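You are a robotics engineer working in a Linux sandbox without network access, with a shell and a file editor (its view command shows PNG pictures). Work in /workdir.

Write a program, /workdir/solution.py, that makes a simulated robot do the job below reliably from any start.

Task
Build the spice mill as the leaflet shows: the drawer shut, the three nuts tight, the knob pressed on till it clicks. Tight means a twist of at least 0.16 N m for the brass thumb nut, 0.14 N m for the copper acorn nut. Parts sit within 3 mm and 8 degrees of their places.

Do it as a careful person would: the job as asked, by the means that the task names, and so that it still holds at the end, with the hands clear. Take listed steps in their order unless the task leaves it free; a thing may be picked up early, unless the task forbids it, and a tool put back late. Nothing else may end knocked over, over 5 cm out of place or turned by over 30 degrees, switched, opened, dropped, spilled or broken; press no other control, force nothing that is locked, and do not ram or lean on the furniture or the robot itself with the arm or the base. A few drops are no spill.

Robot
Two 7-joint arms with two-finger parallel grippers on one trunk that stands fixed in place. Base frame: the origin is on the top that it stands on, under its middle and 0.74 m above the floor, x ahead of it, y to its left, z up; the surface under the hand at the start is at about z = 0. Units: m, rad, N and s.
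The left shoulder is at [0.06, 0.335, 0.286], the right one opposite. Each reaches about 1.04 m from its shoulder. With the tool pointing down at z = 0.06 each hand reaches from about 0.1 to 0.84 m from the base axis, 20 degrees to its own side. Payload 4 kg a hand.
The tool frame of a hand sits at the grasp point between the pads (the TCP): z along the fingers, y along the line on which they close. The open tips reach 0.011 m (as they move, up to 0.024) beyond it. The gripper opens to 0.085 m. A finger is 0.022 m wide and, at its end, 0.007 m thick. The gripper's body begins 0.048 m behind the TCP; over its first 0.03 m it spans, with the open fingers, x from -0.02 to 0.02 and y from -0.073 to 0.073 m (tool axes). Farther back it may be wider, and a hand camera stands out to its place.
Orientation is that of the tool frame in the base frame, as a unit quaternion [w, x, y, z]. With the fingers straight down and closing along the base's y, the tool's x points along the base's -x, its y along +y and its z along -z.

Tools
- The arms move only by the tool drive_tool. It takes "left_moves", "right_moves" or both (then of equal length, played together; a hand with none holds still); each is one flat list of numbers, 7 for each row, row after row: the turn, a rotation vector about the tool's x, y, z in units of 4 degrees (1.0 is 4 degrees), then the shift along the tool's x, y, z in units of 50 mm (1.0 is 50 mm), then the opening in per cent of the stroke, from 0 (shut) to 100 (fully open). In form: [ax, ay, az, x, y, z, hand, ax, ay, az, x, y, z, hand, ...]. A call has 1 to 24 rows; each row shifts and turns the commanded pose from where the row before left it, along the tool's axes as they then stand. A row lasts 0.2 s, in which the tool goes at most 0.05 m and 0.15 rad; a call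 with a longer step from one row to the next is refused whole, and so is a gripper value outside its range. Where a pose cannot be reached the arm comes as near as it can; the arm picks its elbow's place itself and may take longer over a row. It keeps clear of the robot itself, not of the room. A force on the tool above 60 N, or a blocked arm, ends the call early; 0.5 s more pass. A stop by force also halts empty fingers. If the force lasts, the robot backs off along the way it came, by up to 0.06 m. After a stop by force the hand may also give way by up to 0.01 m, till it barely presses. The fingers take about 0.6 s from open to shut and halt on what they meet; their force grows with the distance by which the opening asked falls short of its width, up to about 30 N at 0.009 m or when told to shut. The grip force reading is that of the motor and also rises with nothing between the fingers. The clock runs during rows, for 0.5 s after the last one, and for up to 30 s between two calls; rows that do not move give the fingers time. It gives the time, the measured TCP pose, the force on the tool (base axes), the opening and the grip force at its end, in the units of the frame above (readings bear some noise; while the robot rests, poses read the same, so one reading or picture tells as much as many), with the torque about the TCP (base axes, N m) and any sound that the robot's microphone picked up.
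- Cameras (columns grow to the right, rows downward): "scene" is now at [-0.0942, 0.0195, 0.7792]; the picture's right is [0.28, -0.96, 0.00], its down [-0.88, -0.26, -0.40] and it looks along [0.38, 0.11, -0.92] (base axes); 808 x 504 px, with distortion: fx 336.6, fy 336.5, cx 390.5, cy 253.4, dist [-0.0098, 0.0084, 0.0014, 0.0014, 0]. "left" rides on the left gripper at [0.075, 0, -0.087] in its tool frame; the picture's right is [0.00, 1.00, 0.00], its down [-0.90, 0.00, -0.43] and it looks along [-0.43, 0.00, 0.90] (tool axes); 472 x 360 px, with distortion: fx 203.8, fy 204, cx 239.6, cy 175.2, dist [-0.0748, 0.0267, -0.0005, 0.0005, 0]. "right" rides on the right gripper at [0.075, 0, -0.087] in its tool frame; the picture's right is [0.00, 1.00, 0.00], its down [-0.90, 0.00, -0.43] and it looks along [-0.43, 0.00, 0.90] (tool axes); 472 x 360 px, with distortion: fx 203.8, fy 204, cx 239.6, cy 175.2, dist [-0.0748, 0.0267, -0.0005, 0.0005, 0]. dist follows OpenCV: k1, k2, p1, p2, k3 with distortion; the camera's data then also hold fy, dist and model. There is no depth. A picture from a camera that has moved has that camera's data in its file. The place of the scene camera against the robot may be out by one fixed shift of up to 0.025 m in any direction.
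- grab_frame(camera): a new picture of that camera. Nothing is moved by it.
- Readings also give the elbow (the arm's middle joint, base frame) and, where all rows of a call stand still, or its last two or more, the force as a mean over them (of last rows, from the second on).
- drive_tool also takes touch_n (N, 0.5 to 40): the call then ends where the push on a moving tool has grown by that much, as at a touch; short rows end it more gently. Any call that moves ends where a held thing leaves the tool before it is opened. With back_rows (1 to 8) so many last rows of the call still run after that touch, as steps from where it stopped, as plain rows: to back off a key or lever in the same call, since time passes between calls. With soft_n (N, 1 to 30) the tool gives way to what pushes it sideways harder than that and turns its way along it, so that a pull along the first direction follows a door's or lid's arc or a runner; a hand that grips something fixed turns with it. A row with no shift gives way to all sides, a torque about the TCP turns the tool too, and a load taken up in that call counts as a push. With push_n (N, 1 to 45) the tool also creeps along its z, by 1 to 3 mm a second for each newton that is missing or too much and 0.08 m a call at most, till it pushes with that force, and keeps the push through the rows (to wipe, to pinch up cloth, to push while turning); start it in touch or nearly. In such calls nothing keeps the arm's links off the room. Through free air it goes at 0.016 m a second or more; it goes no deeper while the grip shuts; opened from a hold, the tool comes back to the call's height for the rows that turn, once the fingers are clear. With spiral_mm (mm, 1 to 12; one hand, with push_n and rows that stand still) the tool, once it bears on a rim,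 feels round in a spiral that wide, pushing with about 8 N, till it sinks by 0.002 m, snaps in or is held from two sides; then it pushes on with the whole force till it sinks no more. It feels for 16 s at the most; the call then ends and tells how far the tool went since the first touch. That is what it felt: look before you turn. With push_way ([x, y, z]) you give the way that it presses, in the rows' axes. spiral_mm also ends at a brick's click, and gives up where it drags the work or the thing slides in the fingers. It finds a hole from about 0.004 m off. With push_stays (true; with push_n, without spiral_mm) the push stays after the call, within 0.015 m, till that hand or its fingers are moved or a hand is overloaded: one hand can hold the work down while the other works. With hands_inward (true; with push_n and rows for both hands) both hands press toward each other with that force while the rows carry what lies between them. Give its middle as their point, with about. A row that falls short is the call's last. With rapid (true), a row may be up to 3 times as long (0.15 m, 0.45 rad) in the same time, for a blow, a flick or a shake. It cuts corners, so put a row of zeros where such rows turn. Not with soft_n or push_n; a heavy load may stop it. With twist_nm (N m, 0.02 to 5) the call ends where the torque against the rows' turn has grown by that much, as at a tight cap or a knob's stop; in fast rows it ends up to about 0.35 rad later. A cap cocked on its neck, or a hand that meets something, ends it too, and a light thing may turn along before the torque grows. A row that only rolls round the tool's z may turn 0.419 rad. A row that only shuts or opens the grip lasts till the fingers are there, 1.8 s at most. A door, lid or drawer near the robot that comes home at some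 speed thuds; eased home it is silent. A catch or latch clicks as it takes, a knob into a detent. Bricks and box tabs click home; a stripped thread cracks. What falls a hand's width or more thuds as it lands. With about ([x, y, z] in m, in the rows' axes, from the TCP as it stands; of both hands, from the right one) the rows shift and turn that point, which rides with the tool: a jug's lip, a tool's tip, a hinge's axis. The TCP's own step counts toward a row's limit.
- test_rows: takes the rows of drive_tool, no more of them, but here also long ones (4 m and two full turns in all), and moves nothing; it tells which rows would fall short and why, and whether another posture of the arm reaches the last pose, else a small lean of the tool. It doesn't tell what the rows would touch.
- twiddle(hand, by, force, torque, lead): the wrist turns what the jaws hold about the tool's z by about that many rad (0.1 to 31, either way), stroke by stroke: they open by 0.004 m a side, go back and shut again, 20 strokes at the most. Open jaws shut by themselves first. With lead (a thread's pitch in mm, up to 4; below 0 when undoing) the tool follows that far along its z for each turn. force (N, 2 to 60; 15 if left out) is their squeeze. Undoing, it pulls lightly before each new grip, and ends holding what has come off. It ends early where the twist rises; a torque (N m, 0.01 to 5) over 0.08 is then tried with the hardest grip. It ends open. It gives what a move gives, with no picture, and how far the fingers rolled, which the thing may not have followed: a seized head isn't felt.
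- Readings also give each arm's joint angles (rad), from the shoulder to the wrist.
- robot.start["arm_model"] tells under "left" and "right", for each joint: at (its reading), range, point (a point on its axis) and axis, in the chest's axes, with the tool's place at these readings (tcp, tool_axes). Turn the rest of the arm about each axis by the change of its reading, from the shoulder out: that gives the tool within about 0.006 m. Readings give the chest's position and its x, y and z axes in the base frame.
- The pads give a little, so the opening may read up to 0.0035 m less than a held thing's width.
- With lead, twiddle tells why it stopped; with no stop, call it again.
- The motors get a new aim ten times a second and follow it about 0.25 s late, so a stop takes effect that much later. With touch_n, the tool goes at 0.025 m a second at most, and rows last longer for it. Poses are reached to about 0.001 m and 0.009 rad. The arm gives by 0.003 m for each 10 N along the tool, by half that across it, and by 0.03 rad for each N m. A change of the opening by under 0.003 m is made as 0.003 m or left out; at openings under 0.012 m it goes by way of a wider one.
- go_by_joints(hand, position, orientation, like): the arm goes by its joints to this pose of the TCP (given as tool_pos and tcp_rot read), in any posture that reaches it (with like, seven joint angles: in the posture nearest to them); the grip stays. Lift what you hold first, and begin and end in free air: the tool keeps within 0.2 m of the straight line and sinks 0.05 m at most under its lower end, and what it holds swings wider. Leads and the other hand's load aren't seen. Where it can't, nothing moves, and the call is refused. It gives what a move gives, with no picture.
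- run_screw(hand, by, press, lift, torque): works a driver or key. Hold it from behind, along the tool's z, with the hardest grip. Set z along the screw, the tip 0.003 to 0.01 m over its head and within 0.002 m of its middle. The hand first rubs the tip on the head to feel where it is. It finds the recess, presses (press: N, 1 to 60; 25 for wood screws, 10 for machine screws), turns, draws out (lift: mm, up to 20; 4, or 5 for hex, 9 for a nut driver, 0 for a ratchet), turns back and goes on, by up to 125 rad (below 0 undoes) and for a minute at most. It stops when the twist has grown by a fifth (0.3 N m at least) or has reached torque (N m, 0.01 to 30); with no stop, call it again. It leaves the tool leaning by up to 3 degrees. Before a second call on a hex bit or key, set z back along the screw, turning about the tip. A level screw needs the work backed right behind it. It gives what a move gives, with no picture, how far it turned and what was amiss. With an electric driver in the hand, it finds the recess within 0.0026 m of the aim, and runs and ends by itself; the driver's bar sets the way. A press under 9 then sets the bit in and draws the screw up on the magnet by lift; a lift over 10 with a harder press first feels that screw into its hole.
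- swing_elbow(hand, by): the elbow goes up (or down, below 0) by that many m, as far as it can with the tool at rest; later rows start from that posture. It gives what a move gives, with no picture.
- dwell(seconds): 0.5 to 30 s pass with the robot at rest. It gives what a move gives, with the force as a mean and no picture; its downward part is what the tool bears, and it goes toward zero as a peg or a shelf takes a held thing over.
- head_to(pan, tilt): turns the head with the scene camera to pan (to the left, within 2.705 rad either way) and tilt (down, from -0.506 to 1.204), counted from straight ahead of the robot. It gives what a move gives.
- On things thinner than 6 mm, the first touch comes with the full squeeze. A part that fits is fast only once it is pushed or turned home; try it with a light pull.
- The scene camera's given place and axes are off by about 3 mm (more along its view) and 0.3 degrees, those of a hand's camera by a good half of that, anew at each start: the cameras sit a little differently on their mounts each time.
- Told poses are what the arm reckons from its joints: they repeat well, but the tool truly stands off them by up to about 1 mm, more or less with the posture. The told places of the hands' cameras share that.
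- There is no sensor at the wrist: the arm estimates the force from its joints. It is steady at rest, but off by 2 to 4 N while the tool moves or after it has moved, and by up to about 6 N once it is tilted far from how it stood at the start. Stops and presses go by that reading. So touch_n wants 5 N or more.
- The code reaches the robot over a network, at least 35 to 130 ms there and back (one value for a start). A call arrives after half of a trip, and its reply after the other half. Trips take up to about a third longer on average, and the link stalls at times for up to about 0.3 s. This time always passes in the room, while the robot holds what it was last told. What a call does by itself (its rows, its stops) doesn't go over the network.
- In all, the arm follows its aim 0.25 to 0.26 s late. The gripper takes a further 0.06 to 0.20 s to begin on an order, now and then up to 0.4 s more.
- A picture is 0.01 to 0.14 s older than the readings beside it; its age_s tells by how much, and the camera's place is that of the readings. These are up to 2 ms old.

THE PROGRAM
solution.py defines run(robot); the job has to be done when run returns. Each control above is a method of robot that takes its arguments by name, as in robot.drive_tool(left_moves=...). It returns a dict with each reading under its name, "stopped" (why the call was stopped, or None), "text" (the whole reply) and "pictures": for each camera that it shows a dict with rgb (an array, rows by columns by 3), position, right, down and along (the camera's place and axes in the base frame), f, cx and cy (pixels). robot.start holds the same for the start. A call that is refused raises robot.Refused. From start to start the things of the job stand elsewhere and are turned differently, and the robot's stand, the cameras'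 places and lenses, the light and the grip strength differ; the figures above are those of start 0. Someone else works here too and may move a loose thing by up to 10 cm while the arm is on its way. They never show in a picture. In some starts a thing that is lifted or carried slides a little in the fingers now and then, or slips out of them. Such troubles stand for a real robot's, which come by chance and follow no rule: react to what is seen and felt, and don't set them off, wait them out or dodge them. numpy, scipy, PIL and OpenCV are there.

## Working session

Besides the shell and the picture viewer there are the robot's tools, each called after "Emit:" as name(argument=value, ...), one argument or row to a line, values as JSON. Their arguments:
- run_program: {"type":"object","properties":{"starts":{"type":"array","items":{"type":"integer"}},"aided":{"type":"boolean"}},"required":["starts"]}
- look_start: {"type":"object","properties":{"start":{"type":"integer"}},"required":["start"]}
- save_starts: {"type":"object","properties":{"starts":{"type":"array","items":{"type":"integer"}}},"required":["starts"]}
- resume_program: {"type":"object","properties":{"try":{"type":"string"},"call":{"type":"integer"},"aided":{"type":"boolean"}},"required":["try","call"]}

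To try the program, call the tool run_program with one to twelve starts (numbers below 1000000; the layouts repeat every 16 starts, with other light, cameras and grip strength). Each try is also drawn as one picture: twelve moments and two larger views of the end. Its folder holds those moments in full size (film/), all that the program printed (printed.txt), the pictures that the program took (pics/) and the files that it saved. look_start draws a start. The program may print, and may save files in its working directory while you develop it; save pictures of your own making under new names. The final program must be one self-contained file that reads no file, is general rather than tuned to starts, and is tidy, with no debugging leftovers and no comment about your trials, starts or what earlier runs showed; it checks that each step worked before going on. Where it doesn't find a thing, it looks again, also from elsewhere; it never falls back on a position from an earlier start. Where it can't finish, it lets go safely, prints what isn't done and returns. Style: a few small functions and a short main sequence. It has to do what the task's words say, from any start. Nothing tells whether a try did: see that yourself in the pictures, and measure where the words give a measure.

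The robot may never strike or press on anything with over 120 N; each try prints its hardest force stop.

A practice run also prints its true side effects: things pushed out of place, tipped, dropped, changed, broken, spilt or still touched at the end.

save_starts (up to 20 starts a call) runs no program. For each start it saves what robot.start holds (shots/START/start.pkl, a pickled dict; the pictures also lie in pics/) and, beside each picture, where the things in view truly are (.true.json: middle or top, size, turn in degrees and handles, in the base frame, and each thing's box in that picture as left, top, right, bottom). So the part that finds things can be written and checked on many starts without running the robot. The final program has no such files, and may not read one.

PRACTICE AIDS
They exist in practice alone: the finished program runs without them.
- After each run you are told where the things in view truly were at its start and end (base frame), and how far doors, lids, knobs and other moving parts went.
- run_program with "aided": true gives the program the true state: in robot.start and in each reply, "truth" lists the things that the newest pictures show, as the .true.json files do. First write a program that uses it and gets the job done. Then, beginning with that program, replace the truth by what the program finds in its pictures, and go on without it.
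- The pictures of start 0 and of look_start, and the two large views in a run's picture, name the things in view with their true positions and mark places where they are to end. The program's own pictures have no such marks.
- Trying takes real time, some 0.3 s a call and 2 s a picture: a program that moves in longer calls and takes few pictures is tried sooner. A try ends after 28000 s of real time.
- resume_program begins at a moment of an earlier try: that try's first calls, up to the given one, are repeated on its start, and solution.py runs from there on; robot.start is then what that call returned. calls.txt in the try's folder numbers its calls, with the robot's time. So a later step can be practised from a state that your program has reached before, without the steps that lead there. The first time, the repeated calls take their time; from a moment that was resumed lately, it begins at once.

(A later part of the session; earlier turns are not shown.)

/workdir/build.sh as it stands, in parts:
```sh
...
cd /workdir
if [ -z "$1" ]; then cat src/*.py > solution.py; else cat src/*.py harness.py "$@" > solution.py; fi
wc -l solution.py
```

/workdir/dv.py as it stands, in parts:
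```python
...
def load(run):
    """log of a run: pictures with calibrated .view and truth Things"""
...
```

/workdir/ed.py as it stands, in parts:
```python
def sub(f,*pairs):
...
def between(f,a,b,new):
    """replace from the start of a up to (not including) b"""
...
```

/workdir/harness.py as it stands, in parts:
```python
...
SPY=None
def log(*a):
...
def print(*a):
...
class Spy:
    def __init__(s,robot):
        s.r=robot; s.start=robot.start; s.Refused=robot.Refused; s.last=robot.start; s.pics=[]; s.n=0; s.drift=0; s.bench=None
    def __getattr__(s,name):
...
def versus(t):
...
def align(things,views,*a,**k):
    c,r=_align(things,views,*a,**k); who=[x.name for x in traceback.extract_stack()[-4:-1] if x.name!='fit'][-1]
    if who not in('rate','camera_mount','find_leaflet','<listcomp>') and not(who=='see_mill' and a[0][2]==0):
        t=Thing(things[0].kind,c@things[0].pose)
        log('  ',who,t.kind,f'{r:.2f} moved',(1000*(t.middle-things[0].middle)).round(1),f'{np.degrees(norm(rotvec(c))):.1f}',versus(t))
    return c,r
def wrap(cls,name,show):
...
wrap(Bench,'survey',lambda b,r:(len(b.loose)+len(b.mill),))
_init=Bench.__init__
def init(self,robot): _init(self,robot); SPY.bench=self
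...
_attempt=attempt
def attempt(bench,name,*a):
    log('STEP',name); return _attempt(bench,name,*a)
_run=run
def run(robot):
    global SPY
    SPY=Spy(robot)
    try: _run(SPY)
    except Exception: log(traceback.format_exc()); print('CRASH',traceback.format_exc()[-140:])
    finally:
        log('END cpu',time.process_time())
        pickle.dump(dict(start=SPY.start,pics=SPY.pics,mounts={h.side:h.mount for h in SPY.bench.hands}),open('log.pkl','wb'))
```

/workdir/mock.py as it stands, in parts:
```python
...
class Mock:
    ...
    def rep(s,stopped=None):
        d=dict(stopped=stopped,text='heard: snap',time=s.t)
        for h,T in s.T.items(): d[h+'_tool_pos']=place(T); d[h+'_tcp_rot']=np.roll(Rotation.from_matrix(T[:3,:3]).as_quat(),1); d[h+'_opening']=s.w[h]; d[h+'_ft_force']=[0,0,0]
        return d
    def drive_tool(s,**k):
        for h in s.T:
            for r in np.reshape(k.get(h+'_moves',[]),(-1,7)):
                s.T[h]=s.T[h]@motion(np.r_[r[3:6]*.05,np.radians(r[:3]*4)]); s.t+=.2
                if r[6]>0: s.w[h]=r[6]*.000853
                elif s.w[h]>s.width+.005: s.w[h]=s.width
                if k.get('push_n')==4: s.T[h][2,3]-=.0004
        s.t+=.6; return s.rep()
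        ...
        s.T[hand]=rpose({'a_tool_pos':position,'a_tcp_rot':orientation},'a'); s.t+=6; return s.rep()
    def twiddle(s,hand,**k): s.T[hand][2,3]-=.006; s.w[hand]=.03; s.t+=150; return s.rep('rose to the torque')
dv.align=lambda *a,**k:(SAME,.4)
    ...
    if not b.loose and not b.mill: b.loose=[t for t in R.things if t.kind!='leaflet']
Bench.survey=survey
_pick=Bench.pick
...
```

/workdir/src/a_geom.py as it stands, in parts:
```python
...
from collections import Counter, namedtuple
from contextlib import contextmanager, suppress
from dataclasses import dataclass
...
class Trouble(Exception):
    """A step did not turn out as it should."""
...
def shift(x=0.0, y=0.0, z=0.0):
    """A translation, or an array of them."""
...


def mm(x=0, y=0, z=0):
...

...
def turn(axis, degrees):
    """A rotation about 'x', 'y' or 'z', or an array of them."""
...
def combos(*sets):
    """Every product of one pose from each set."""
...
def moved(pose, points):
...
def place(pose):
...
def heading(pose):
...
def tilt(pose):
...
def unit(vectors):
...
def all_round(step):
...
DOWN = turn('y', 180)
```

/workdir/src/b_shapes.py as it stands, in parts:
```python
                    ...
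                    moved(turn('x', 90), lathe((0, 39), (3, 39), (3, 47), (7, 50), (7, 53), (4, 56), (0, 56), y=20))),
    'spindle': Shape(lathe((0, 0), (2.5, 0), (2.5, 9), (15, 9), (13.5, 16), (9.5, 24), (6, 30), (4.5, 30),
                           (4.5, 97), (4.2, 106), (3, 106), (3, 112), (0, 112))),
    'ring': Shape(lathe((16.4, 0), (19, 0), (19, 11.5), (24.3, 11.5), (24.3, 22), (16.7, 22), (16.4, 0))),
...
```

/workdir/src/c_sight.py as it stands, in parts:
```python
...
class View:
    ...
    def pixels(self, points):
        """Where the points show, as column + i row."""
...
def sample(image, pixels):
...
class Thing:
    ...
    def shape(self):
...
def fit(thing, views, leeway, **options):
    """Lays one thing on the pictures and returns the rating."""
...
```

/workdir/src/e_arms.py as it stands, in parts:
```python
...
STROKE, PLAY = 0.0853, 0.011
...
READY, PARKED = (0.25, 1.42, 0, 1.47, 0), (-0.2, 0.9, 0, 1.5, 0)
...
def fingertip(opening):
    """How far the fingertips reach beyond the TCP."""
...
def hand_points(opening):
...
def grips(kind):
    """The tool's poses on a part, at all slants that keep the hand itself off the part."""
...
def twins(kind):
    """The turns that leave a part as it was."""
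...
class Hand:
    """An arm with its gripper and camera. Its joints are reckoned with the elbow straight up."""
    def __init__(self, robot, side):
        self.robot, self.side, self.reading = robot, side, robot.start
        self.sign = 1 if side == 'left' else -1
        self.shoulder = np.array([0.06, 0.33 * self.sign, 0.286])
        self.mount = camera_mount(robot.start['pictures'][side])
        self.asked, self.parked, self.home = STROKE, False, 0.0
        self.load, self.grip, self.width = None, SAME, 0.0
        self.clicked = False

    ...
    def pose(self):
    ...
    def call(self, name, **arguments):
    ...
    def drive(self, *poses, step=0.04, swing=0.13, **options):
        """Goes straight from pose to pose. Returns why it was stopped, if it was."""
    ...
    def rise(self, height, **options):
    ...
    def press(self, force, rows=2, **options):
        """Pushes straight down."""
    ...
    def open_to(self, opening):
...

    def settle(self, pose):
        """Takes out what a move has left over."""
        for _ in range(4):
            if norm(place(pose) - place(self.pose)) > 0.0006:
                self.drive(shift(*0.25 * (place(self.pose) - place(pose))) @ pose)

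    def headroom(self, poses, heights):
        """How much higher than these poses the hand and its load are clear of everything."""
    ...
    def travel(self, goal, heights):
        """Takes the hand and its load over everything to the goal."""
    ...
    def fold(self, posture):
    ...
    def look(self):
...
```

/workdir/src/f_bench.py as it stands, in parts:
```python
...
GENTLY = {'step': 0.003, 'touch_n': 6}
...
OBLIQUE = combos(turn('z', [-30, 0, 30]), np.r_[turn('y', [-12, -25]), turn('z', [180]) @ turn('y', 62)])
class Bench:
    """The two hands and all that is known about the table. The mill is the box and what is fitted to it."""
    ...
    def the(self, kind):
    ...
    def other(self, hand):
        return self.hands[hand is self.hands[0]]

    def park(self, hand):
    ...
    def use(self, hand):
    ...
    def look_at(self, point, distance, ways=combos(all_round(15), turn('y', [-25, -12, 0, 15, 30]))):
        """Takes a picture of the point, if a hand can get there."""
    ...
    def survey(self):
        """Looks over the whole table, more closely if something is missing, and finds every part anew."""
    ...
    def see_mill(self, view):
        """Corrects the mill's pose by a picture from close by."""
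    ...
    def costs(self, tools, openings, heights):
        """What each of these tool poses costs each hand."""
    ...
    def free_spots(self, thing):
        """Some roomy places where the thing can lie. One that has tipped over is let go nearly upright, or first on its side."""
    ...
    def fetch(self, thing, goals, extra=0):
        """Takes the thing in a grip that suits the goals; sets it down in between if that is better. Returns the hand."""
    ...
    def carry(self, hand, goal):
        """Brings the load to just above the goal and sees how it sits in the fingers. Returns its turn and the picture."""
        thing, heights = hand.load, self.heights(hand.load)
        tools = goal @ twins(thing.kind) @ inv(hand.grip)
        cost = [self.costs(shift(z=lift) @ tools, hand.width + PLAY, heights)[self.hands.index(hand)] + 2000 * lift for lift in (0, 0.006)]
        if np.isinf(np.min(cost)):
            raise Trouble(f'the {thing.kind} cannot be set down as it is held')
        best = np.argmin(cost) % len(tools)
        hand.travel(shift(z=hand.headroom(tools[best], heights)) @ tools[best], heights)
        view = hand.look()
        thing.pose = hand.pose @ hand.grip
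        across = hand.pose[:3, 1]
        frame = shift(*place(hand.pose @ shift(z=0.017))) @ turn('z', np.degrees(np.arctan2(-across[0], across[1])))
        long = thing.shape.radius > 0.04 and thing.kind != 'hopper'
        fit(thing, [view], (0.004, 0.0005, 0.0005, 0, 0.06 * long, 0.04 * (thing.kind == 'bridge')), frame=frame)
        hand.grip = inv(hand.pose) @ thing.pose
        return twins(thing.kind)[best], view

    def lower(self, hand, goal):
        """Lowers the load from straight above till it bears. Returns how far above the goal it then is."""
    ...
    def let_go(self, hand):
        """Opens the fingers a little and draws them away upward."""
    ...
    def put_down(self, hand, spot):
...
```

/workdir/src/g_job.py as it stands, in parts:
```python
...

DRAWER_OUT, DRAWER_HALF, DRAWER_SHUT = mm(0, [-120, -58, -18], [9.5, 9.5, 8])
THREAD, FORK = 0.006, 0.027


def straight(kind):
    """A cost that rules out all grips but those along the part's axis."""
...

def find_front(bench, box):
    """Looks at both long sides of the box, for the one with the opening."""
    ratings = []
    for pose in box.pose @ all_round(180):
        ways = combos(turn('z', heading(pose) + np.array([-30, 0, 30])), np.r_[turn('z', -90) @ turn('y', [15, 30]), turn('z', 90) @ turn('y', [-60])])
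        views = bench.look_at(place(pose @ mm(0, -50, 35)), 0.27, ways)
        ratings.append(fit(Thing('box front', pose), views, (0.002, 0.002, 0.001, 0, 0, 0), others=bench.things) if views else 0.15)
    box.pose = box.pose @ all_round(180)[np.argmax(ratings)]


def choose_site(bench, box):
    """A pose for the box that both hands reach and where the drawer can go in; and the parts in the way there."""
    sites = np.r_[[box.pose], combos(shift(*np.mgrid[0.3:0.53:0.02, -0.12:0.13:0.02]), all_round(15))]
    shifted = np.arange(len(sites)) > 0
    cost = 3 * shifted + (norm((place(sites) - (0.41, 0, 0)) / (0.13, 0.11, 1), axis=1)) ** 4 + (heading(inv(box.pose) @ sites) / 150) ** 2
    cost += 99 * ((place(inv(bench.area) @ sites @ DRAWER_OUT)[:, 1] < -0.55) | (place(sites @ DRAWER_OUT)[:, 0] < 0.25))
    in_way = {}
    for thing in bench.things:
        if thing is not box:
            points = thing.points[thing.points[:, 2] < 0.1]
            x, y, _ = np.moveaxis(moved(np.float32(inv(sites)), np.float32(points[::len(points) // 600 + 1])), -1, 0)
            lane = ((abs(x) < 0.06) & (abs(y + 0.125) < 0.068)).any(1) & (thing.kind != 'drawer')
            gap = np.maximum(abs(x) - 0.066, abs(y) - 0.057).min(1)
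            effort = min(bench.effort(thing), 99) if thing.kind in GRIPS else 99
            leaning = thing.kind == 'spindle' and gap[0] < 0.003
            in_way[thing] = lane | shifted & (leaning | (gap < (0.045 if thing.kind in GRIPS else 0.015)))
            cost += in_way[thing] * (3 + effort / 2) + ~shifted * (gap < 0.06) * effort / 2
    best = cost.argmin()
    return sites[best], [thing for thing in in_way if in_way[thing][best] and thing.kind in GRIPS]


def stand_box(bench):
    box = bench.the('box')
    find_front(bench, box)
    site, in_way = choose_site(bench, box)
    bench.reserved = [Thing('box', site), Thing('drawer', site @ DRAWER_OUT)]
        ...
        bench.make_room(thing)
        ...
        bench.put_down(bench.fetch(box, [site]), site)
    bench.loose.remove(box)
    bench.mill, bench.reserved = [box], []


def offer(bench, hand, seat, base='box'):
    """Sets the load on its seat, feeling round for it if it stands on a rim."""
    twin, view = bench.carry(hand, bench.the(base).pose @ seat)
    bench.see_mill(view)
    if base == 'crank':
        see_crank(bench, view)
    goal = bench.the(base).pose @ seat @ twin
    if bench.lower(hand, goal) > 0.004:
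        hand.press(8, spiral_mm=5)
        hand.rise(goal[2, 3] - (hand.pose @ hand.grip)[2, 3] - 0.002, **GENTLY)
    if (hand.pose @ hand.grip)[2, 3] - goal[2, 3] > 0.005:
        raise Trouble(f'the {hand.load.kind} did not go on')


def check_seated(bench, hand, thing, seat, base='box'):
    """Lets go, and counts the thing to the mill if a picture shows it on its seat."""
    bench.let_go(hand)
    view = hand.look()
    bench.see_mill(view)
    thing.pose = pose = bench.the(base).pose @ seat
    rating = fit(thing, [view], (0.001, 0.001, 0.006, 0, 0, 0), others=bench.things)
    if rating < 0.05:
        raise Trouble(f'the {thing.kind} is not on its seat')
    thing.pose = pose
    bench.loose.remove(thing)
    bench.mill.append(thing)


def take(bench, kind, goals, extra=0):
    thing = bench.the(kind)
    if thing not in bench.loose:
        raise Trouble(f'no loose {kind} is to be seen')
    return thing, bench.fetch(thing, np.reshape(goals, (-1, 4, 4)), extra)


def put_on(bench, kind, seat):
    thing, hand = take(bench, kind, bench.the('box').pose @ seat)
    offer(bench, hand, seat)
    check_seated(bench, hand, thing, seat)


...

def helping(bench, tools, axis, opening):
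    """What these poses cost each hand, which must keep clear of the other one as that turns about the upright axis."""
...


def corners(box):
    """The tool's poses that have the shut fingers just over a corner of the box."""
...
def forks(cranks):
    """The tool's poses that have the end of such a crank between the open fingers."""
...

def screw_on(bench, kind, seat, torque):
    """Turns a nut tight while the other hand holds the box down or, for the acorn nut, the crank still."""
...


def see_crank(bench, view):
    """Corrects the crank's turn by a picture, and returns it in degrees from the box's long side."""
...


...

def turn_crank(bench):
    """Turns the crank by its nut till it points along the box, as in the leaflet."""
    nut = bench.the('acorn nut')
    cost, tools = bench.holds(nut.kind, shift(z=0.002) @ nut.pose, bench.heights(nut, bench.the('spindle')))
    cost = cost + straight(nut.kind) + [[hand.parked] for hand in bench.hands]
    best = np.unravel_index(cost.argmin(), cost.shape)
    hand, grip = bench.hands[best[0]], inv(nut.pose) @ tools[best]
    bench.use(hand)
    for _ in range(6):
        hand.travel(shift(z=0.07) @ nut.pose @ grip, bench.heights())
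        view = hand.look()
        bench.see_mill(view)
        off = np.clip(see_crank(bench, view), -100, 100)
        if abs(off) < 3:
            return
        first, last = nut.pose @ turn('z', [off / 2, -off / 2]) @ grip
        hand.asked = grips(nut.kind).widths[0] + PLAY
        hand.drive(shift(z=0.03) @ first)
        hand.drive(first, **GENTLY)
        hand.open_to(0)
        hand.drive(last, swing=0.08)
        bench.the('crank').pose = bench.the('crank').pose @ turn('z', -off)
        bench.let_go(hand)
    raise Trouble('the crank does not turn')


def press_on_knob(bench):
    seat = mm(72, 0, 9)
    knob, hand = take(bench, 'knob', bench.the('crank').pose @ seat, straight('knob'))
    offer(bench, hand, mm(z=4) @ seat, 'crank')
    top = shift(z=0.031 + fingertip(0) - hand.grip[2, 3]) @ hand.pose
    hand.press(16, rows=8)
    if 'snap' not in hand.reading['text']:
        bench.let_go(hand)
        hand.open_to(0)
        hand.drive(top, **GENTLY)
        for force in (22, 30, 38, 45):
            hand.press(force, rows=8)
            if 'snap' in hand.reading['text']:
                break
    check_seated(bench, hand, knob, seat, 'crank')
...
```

View /workdir/v/sp.png

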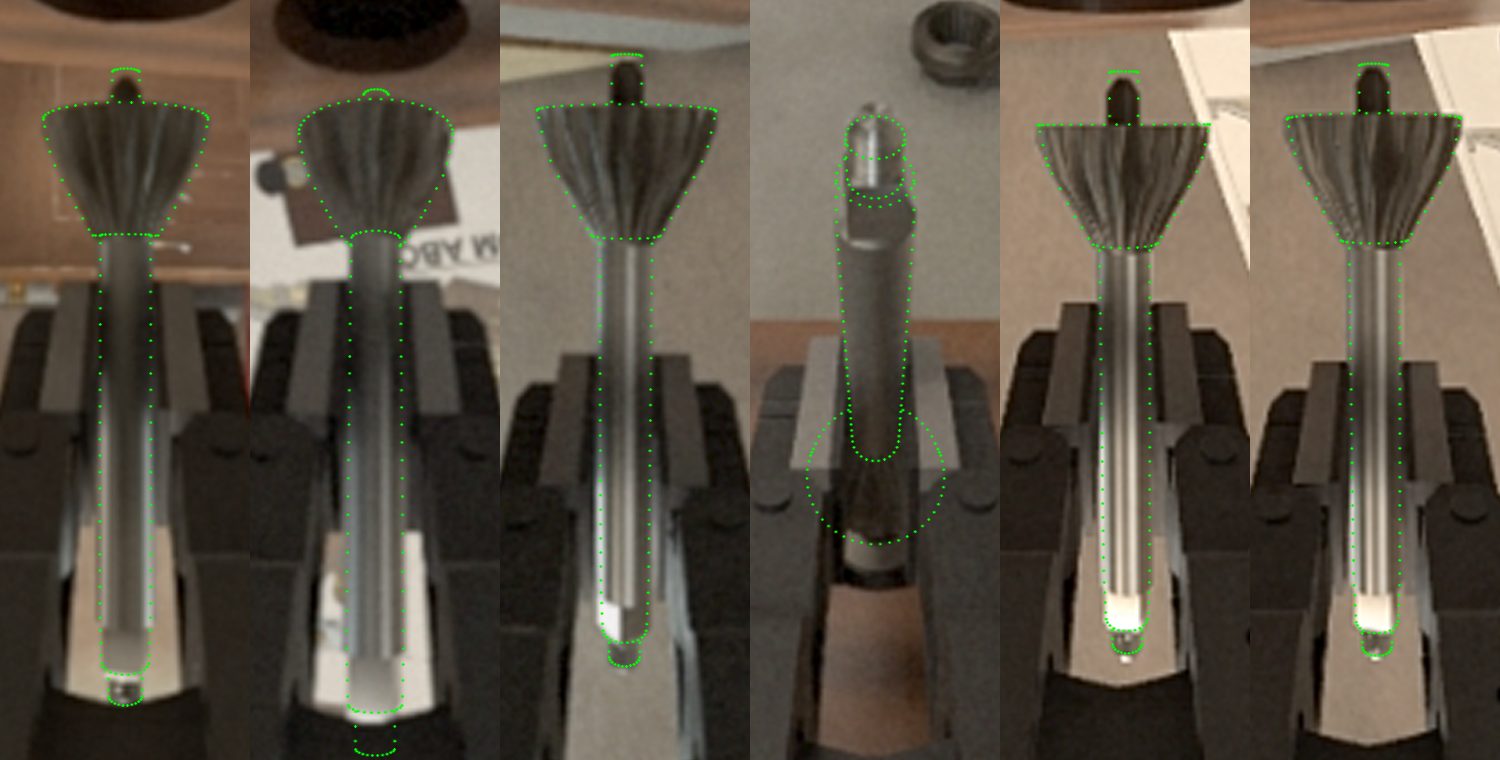

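```bash
cd /workdir && python - <<'E'
from ed import *
sub('src/b_shapes.py','''(0, 0), (2.5, 0), (2.5, 9), (15, 9), (13.5, 16), (9.5, 24), (6, 30), (4.5, 30),
                           (4.5, 97), (4.2, 106), (3, 106), (3, 112), (0, 112)''','''(0, 0), (2.5, 1.5), (2.5, 8), (14.6, 8), (13.1, 15), (9.2, 22.7), (5.9, 28.5), (4.6, 28.5),
                           (4.6, 97), (4.2, 106), (3, 106), (3, 111), (0, 113)''')
between('src/f_bench.py',"        long = thing.shape.radius","        hand.grip = inv(hand.pose) @ thing.pose\n        return",'''        long = thing.shape.radius > 0.04 and thing.kind != 'hopper'
        leeway = (0.0025, 0, 0.0008 + 0.002 * (thing.kind == 'spindle'), 0, 0.05 * long, 0.04 * (thing.kind == 'bridge'))
        fit(thing, [view], leeway, frame=frame, tries=4000)
''')
between('src/g_job.py',"def find_front","def choose_site",'''def find_front(bench, box):
    """Looks at both long sides of the box, for the one with the bright label over the dark opening."""
    sides, contrasts = box.pose @ all_round(180), [0.25, 0.25]
    for i, side in enumerate(sides):
        for view in bench.look_at(place(side @ mm(0, -50, 45)), 0.25, turn('z', heading(side) + 90) @ OBLIQUE):
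            label, opening = (view.pixels(place(side @ mm(np.arange(-20, 21), -50, z))) for z in (50, 35))
            contrasts[i] = np.median(sample(view.colour[..., 0], label) - sample(view.colour[..., 0], opening))
    box.pose = sides[np.argmax(contrasts)]


''')
sub('src/g_job.py',"[-120, -58, -18]","[-120, -64, -18]")
between('src/g_job.py',"def offer","def helping",'''def offer(bench, hand, seat, base='box'):
    """Sets the load on its seat, feeling round for it if it stands on a rim."""
    twin, view = bench.carry(hand, bench.the(base).pose @ seat)
    bench.see_mill(view)
    if base == 'crank':
        see_crank(bench, view)
    goal = bench.the(base).pose @ seat @ twin
    if bench.lower(hand, goal) > 0.004:
        hand.press(8, spiral_mm=4)
        hand.rise(min(goal[2, 3] - (hand.pose @ hand.grip)[2, 3] - 0.002, 0), **GENTLY)
    if (hand.pose @ hand.grip)[2, 3] - goal[2, 3] > 0.005:
        raise Trouble(f'the {hand.load.kind} did not go on')


def check_seated(bench, hand, thing, seat, base='box'):
    """Lets go, and counts the thing to the mill if a picture from here or from aside shows it on its seat."""
    bench.let_go(hand)
    for side in (None, 60, -60):
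        for view in [hand.look()] if side is None else bench.look_at(thing.middle, 0.2, turn('z', side) @ OBLIQUE):
            bench.see_mill(view)
            thing.pose = bench.the(base).pose @ seat
            rocking = 0.1 * (thing.kind == 'crank')
            if fit(Thing(thing.kind, thing.pose), [view], (0.001, 0.001, 0.004, rocking, rocking, rocking), others=bench.mill) > 0.15:
                return bench.add_to_mill(thing)
    raise Trouble(f'the {thing.kind} is not on its seat')


def take(bench, kind, goals, extra=0):
    thing = bench.the(kind)
    if thing not in bench.loose:
        raise Trouble(f'no loose {kind} is to be seen')
    return thing, bench.fetch(thing, np.reshape(goals, (-1, 4, 4)), extra)


def put_on(bench, kind, seat):
    thing, hand = take(bench, kind, bench.the('box').pose @ seat)
    offer(bench, hand, seat)
    check_seated(bench, hand, thing, seat)


def reach_for(bench, thing, poises, opening, extra=0):
    """Chooses a hand and one of these tool poses in the frame of a fitted thing."""
    cost = bench.costs(thing.pose @ poises, opening, bench.heights(*(bench.mill if opening else []))) + extra
    cost += [[hand.parked] for hand in bench.hands]
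    if np.isinf(cost.min()):
        raise Trouble(f'no hand can get at the {thing.kind}')
    hand = bench.hands[cost.argmin() // len(poises)]
    bench.use(hand)
    return hand, poises[cost.argmin() % len(poises)]


def hover(bench, hand, thing, poise):
    """Goes with open fingers to above a pose in the thing's frame, and looks where the mill now is."""
    hand.asked = STROKE
    hand.travel(shift(z=0.06) @ thing.pose @ poise, bench.heights())
    view = hand.look()
    bench.see_mill(view)
    return view


def insert_drawer(bench):
    box = bench.the('box')
    drawer, hand = take(bench, 'drawer', box.pose @ [DRAWER_OUT, DRAWER_HALF])
    bench.see_mill(bench.carry(hand, box.pose @ DRAWER_OUT)[1])
    hand.drive(box.pose @ DRAWER_OUT @ inv(hand.grip), **GENTLY)
    hand.settle(box.pose @ DRAWER_OUT @ inv(hand.grip))
    if hand.drive(box.pose @ DRAWER_HALF @ inv(hand.grip), **GENTLY):
        hand.drive(box.pose @ DRAWER_OUT @ inv(hand.grip), step=0.005)
        raise Trouble('the drawer did not go in')
    bench.let_go(hand)
    shut_drawer(bench)
    bench.add_to_mill(drawer)


def shut_drawer(bench):
    """Pushes on the drawer's knob with shut fingers till a picture shows it shut."""
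    box, drawer = bench.the('box'), bench.the('drawer')
    poises = combos(mm(0, -82, 10), turn('x', [0, 20, 40]), turn('z', [90, 270]), DOWN, shift(z=-fingertip(0)))
    hand, poise = reach_for(bench, drawer, poises, 0)
    fingers = moved(poise, hand_points(0))
    slack = drawer.shape.ends[0, 1] - fingers[abs(fingers[:, 2] - 0.02) < 0.005, 1].max()
    hover(bench, hand, drawer, poise)
    for further in (0.002, 0.004, 0.006):
        hand.open_to(0)
        hand.drive(drawer.pose @ poise, **GENTLY)
        drawer.pose = box.pose @ DRAWER_SHUT
        hand.drive(drawer.pose @ shift(y=slack + further) @ poise, step=0.003, touch_n=12)
        hand.drive(drawer.pose @ poise, shift(z=0.06) @ drawer.pose @ poise, step=0.015)
        view = hover(bench, hand, drawer, poise)
        drawer.pose = box.pose @ DRAWER_SHUT
        rating = fit(drawer, [view], (0, 0.008, 0, 0, 0, 0), frame=drawer.pose, others=bench.things)
        if rating > 0.12 and (inv(box.pose @ DRAWER_SHUT) @ drawer.pose)[1, 3] > -0.0015:
            return
    raise Trouble('the drawer does not shut')


''')
between('src/g_job.py',"def screw_on","def see_crank",'''def braces(bench, kind, seat):
    """The ways to hold the box down or, for the acorn nut, the crank still: their costs for each hand, the poses, the opening."""
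    box, opening = bench.the('box'), FORK * (kind == 'acorn nut')
    tools = forks(bench.the('crank').pose) if opening else corners(box.pose)
    return helping(bench, tools, place(box.pose @ seat), opening), tools, opening


@contextmanager
def braced(bench, helper, kind, seat):
    """Has the helping hand hold against the twist of a nut."""
    cost, tools, opening = braces(bench, kind, seat)
    if np.isinf(cost[helper.index].min()):
        raise Trouble(f'the {helper.side} hand cannot hold the mill')
    tool = tools[cost[helper.index].argmin()]
    outside = shift(*-0.06 * unit(tool[:2, 2])) @ tool
    helper.fold(READY)
    helper.asked = opening
    helper.travel(outside, bench.heights())
    helper.drive(tool, step=0.005, touch_n=10)
    if not opening:
        helper.rise(-0.02, **GENTLY)
        helper.press(14, rows=6, push_stays=True)
    try:
        yield
    finally:
        helper.drive(tool, outside, step=0.01)
        bench.park(helper)


def start_nut(bench, kind, seat):
    """Sets a nut on its thread and gives it a first turn."""
    extra = straight(kind) + braces(bench, kind, seat)[0].min(1)[::-1, None] / 2
    nut, hand = take(bench, kind, bench.the('box').pose @ seat, extra)
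    offer(bench, hand, shift(z=THREAD) @ seat)
    nut.pose, hand.load = hand.pose @ hand.grip, None
    with braced(bench, bench.other(hand), kind, seat) if kind == 'acorn nut' else nullcontext():
        hand.twiddle(7, TWIST[kind])
    check_seated(bench, hand, nut, shift(z=THREAD - 0.001) @ seat)
    nut.pose = bench.the('box').pose @ seat


def round_nut(nut):
    """The tool's poses for turning a fitted nut, and the opening that passes over it."""
    width = grips(nut.kind).widths[0]
    return combos(mm(z=3.5), all_round(15), DOWN, shift(z=-fingertip(width))), width + PLAY


def tighten(bench, kind, seat):
    """Turns the nut that was fitted last down its thread. A twist that comes before the thread's end is tried again."""
    nut, turned, stops = bench.mill[-1], 0, 0
    poises, opening = round_nut(nut)
    hand, poise = reach_for(bench, nut, poises, opening, braces(bench, kind, seat)[0].min(1)[::-1, None] / 2)
    hover(bench, hand, nut, poise)
    hand.open_to(opening)
    hand.drive(shift(z=0.004) @ nut.pose @ poise, **GENTLY)
    with braced(bench, bench.other(hand), kind, seat):
        for _ in range(6):
            hand.settle(nut.pose @ poise)
            stopped = hand.twiddle(31, TWIST[kind])
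            turned += hand.reading['fingers rolled']
            stops = stops + 1 if 'rose to the torque' in str(stopped) else 0
            if stops > (turned < 26):
                return
    raise Trouble(f'the {kind} did not come tight')


''')
between('src/g_job.py',"def turn_crank",None,'''def turn_crank(bench):
    """Turns the crank by its nut till it points along the box, as in the leaflet."""
    nut, crank = bench.the('acorn nut'), bench.the('crank')
    poises, opening = round_nut(nut)
    hand, poise = reach_for(bench, nut, poises, opening)
    for _ in range(6):
        off = np.clip(see_crank(bench, hover(bench, hand, nut, poise)), -100, 100)
        if abs(off) < 3:
            return
        first, last = nut.pose @ turn('z', [off / 2, -off / 2]) @ poise
        hand.asked = opening
        hand.drive(shift(z=0.03) @ first)
        hand.drive(first, **GENTLY)
        hand.open_to(0)
        hand.drive(last, swing=0.08)
        crank.pose = crank.pose @ turn('z', -off)
        bench.let_go(hand)
    raise Trouble('the crank does not turn')


def put_on_knob(bench):
    knob, hand = take(bench, 'knob', bench.the('crank').pose @ KNOB, straight('knob'))
    offer(bench, hand, mm(z=4) @ KNOB, 'crank')
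    check_seated(bench, hand, knob, mm(z=2) @ KNOB, 'crank')


def press_knob(bench):
    """Presses on the knob with shut fingers, harder and harder, till it clicks."""
    knob = bench.the('knob')
    if not any(hand.clicked for hand in bench.hands):
        hand, poise = reach_for(bench, knob, combos(mm(z=42), all_round(15), DOWN, shift(z=-fingertip(0))), 0)
        hover(bench, hand, knob, poise)
        hand.open_to(0)
        hand.drive(knob.pose @ mm(z=-12) @ poise, **GENTLY)
        for force in (14, 22, 30, 38, 45):
            if not hand.clicked:
                hand.press(force, rows=8)
        hand.rise(0.05, step=0.01)
        if not hand.clicked:
            raise Trouble('the knob does not click')


STEPS = [
    ('table found', Bench.find_bearings),
    ('parts found', Bench.survey),
    ('box stood ready', stand_box),
    ('drawer in and shut', insert_drawer),
    ('spindle in', put_on, 'spindle', mm(z=46)),
    ('burr ring in', put_on, 'ring', mm(z=60)),
    ('hopper on', put_on, 'hopper', mm(z=75)),
    ('first pillar on', put_on, 'pillar', mm(50, 0, 72)),
    ('second pillar on', put_on, 'pillar', mm(-50, 0, 72)),
    ('bridge on', put_on, 'bridge', mm(z=113)),
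    ('first thumb nut on', start_nut, 'thumb nut', mm(50, 0, 121)),
    ('first thumb nut tight', tighten, 'thumb nut', mm(50, 0, 121)),
    ('second thumb nut on', start_nut, 'thumb nut', mm(-50, 0, 121)),
    ('second thumb nut tight', tighten, 'thumb nut', mm(-50, 0, 121)),
    ('crank on', fit_crank),
    ('acorn nut on', start_nut, 'acorn nut', mm(z=152)),
    ('acorn nut tight', tighten, 'acorn nut', mm(z=152)),
    ('crank along the box', turn_crank),
    ('knob on', put_on_knob),
    ('knob clicked home', press_knob),
    ('crank still along the box', turn_crank),
    ('drawer still shut', shut_drawer),
]


def free_hands(bench):
    """Draws both hands clear and lays down what they hold."""
    for hand in sorted(bench.hands, key=lambda hand: tilt(hand.pose)):
        if hand.load:
            heights = bench.heights(hand.load)
            hand.rise(hand.headroom(hand.pose, heights), step=0.005)
            ways = twins(hand.load.kind) @ inv(hand.grip)
            spot = min(bench.free_spots(hand.load), key=lambda spot: bench.costs(spot @ ways, hand.width + PLAY, heights)[hand.index].min())
            bench.put_down(hand, spot)
        elif not hand.parked:
            bench.let_go(hand)
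        bench.park(hand)


def attempt(bench, name, step, *arguments):
    """Does a step; after a mishap it looks over the table again and has another go."""
    for again in range(6):
        try:
            if again:
                free_hands(bench)
                bench.survey()
            step(bench, *arguments)
            return True
        except (Trouble, bench.robot.Refused) as trouble:
            print(f'{name}: {trouble}')
    return False


def run(robot):
    bench = Bench(robot)
    for done, step in enumerate(STEPS):
        if not attempt(bench, *step):
            print('Not done:', ', '.join(name for name, *_ in STEPS[done:]))
            break
    with suppress(Trouble, robot.Refused):
        free_hands(bench)
''')
sub('src/g_job.py',"THREAD, FORK = 0.006, 0.027\n","KNOB = mm(72, 0, 9)\nTHREAD, FORK = 0.006, 0.027\nTWIST = {'thumb nut': 0.28, 'acorn nut': 0.25}\n",
'''    bench.loose.remove(box)
    bench.mill, bench.reserved = [box], []
''','''    bench.add_to_mill(box)
''',"    bench.add_to_mill(drawer)\n","    bench.add_to_mill(drawer)\n    bench.reserved = []\n")
sub('src/a_geom.py',"contextmanager, suppress","contextmanager, nullcontext, suppress")
sub('src/f_bench.py','''        return self.hands[hand is self.hands[0]]
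''','''        return self.hands[1 - hand.index]

    def add_to_mill(self, thing):
        self.loose.remove(thing)
        self.mill.append(thing)
''',"self.hands.index(hand)","hand.index")
sub('src/e_arms.py',"self.sign = 1 if side == 'left' else -1","self.index, self.sign = (0, 1) if side == 'left' else (1, -1)",
'''    def settle(''','''    def twiddle(self, by, torque):
        stopped = self.call('twiddle', hand=self.side, by=by, lead=1.0, torque=torque)
        self.asked = self.opening
        return stopped

    def settle(''')
sub('harness.py',"'find_leaflet','<listcomp>'","'find_leaflet','<listcomp>','<lambda>'","_init=Bench","wrap(Bench,'inspect',lambda b,r,t:(t.kind,f'tilt {tilt(t.pose):.0f}',versus(t)))\n_init=Bench",
"def attempt(bench,name,*a):\n    log('STEP',name); return _attempt(bench,name,*a)","""LIMIT=int(globals().get('LIMIT',0))
def attempt(bench,name,*a):
    log('STEP',name); SPY.marks[name]=(SPY.n,[(t.kind,t.pose.tolist(),g) for g in('fixed','loose','mill','reserved') for t in getattr(bench,g)],[(h.parked,h.home,h.asked) for h in bench.hands])
    return _attempt(bench,name,*a)""","s.bench=None","s.bench=None; s.marks={}","pics=SPY.pics,","pics=SPY.pics,marks=SPY.marks,")
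sub('mock.py',"return s.rep('rose to the torque')","return {**s.rep('rose to the torque'),'fingers rolled':30}","Bench.survey=survey","Bench.survey=survey; dv.STEPS[1]=('s',survey); dv.find_front=lambda *a:0; Hand.clicked=0",
"text='heard: snap'","text='heard: snap' if getattr(s,'pn',0)==22 else ''","    def drive_tool(s,**k):\n","    def drive_tool(s,**k):\n        s.pn=k.get('push_n')\n")
E
sh mk.sh
```

```text
0 15: box:l0 !! drawer in and shut the drawer cannot be gripped where it lies
     [0.222 0.357 0.001] 0 [[], [0]]
     [0.222 0.357 0.001] 0 [[], [0]]
     [ 0.596 -0.111  0.01 ] 0 [[0], [0]]
sim 48 cpu 2
1 15: hopp:l0 box:l0 draw:r2/15° spin:l6/25° ring:l7/30° hopp:l3 pill:r3 pill:l3 brid:r3/15° thum:r2 thum:l2 cran:r8 cran:r0 acor:r12/30° acor:r3 knob:l0 sim 1840 cpu 12
2 15: box:r0 draw:l2/15° spin:r18/8° spin:r7/37° ring:r7/30° hopp:l4/15° pill:r3 pill:r3/15° brid:r3/15° thum:r2 thum:l2 cran:l1 acor:r3 knob:l0 sim 1785 cpu 11
3 15: spin:l4/16° ring:r0 brid:r0 box:r0 draw:r1/15° spin:r8/37° ring:l7/30° hopp:r3 pill:l3 pill:l3 brid:r3 thum:l2 thum:l2 cran:r1 acor:r3 knob:l7/15° knob:l0 sim 1908 cpu 12
4 15: spin:l5/36° acor:l0 box:l0 draw:r2/15° spin:l9/7° ring:r7/30° hopp:l3 pill:l5/15° pill:r5/15° brid:r3/15° thum:l2 thum:r2 cran:r1 acor:l10/15° acor:r3 knob:l0 sim 1890 cpu 13
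5 15: box:r0 draw:l7 draw:l2/15° spin:r18/8° spin:l8/37° ring:l7/30° hopp:r3 pill:r3 pill:r3 brid:l3/15° thum:l2 thum:r2 cran:l1 acor:l8 acor:r3 knob:r0 sim 1842 cpu 13
6 15: spin:l2/2° brid:r0 box:l0 draw:l2/15° spin:l9/22° ring:r7/30° hopp:l3 pill:r3/15° pill:l3 brid:r3 thum:r3 thum:r2 cran:l1 acor:r3 knob:l0 sim 1878 cpu 13
7 15: spin:l4/8° brid:r0 cran:l0 box:r0 draw:l1/15° spin:l7/22° ring:l7/30° hopp:l4 pill:l3 pill:l3 brid:r3 thum:l3 thum:r2 cran:l1 acor:r3 knob:l0 sim 1904 cpu 13
8 15: box:r0 draw:l10/15° draw:l3/15° spin:l8/37° ring:l7/30° hopp:l3 pill:l5/15° pill:r5/15° brid:r3/15° thum:l2 thum:r3 cran:r1 acor:l3 knob:r7/15° knob:r0 sim 1840 cpu 12
9 15: thum:r0 box:r0 draw:l1/15° spin:r16/15° spin:r7/37° ring:r7/30° hopp:r3 pill:r3 pill:r3 brid:r3/15° thum:r3 thum:r2 cran:r1 acor:l8 acor:r3 knob:r0 sim 1741 cpu 12
10 15: hopp:r0 draw:l7 draw:r1/15° spin:l7/52° ring:l7/30° hopp:r3 pill:l3 pill:r3 brid:r3/15° thum:l2 thum:r8/15° thum:r2 cran:r1 acor:r3 knob:l0 sim 1880 cpu 12
11 15: draw:r2/15° spin:r7/35° ring:r5/30° hopp:r2/15° pill:r3 pill:r3 brid:l3/15° thum:l13/45° thum:r2 thum:r8/15° thum:l2 cran:r1 acor:l3 knob:r1 sim 1744 cpu 11
12 15: spin:l3/6° thum:r0 box:r0 draw:r10/15° draw:l3/15° spin:l8/22° ring:l7/30° hopp:l3 pill:r3/15° pill:l5/15° brid:l3/15° thum:l2 thum:r2 cran:r0 acor:l8 acor:r3 knob:l0 sim 1914 cpu 12
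13 15: pill:l0 box:r0 draw:r4/15° spin:l7/30° ring:l7/30° hopp:l3 pill:l3 pill:r3 brid:l3/15° thum:r2 thum:l2 cran:r2 acor:l8 acor:r3 knob:l0 sim 1852 cpu 13
14 15: spin:r5/30° box:r0 draw:l7 draw:l2/15° spin:r7/52° ring:l7/30° hopp:r3 pill:r3 pill:l3 brid:l4/15° thum:r2 thum:l2 cran:r1 acor:r9/15° acor:r3 knob:r7/15° knob:r0 sim 1917 cpu 15
15 15: cran:l0 box:r0 draw:l3 spin:l12/7° ring:l7/30° hopp:l5/15° pill:r5/15° pill:l3 brid:r3/15° thum:r2 thum:l2 cran:l1 acor:l3 knob:l7/15° knob:r0 sim 1799 cpu 12
```

```bash
cd /workdir && ls && wc -l src/*.py && cat build.sh mk.sh
```

```text
build.sh
crops.pkl
crops.py
devlib.py
dv.py
e1.py
e10.py
e11.py
e2.py
e3.py
e4.py
e5.py
e6.py
e7.py
e8.py
e9.py
ed.py
harness.py
kin.pkl
lastpics.py
m1.py
m2.py
mk.sh
mock.py
o1.txt
o2.txt
pics
r1.txt
r2.txt
refine.py
refine.txt
runs
shots
side.py
solution.py
sp.py
src
src_c3
start0
t1.py
t10.py
t2.py
t3.py
t4.py
t5.py
t6.py
t7.py
t8.py
t9.py
tab.py
v
vw.py
why.sh
x1.py
  100 src/a_geom.py
  124 src/b_shapes.py
  127 src/c_sight.py
  114 src/d_find.py
  237 src/e_arms.py
  276 src/f_bench.py
  370 src/g_job.py
 1348 total
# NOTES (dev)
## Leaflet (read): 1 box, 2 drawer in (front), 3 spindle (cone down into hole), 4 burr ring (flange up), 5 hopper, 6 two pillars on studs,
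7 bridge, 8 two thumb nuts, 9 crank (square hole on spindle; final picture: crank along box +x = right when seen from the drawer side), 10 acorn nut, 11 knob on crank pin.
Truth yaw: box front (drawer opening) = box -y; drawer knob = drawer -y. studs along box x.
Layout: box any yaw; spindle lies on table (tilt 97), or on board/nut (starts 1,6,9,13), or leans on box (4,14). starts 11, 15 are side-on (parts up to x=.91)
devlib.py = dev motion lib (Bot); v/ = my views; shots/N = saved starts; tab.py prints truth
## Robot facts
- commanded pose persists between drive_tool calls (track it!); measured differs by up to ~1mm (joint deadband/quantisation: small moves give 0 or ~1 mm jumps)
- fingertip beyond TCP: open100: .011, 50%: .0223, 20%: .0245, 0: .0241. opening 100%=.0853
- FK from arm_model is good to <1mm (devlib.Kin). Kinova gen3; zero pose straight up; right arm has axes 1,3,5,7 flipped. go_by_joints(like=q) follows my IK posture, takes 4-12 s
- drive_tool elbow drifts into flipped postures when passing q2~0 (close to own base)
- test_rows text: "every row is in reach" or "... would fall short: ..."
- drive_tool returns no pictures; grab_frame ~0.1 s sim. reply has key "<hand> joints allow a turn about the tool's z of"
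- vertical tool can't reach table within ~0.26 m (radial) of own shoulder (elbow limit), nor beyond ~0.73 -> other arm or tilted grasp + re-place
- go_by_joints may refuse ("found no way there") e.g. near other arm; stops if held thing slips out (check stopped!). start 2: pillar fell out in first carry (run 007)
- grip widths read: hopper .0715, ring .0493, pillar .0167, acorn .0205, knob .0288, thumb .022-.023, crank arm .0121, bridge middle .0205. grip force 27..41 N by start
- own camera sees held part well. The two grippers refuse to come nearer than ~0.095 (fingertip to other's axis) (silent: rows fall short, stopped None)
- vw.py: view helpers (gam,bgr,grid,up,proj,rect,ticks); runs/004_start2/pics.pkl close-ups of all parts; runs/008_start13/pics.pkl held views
## Geometry (mm; about truth centres)
box: base plate 132x113x8, body ~117x97, top plate ~127x107 z 62..72, hole d40, bearing disc d25 z~55 w/ funnel d10->5.5, studs d6 at x=+-50 top z127; opening 58 wide z 8..43 in -y face; brass label above it
drawer: body 56 wide y -33..+56, h~32; front plate 68 wide y -39..-33 h39; knob d14 to y=-56 at z~20
spindle (s along axis from centre): pin -56..-49 d5, cone -49..-26 d30->9, shaft d9 to 41.5, square 7 to 50.5, thread d6 to 56. lying: axis dir = truth yaw+-90
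bridge 120x20x8, bar 13.5 wide, holes d7.5 at +-50, d12 middle; on board rails z18..26. crank: hub 18sq (hole 7.5sq) at -36, pin d5.5 top z24 at +36 (boss d18), arm 12 wide
#!/bin/sh
# build.sh            -> final program ; build.sh x.py -> with the harness and x.py
cd /workdir
if [ -z "$1" ]; then cat src/*.py > solution.py; else cat src/*.py harness.py "$@" > solution.py; fi
wc -l solution.py
(python mock.py 0 1 2 3 4 5 6 7 > o1.txt 2>&1 &  python mock.py 8 9 10 11 12 13 14 15 > o2.txt 2>&1; wait); cat o1.txt o2.txt | cut -c1-330
```

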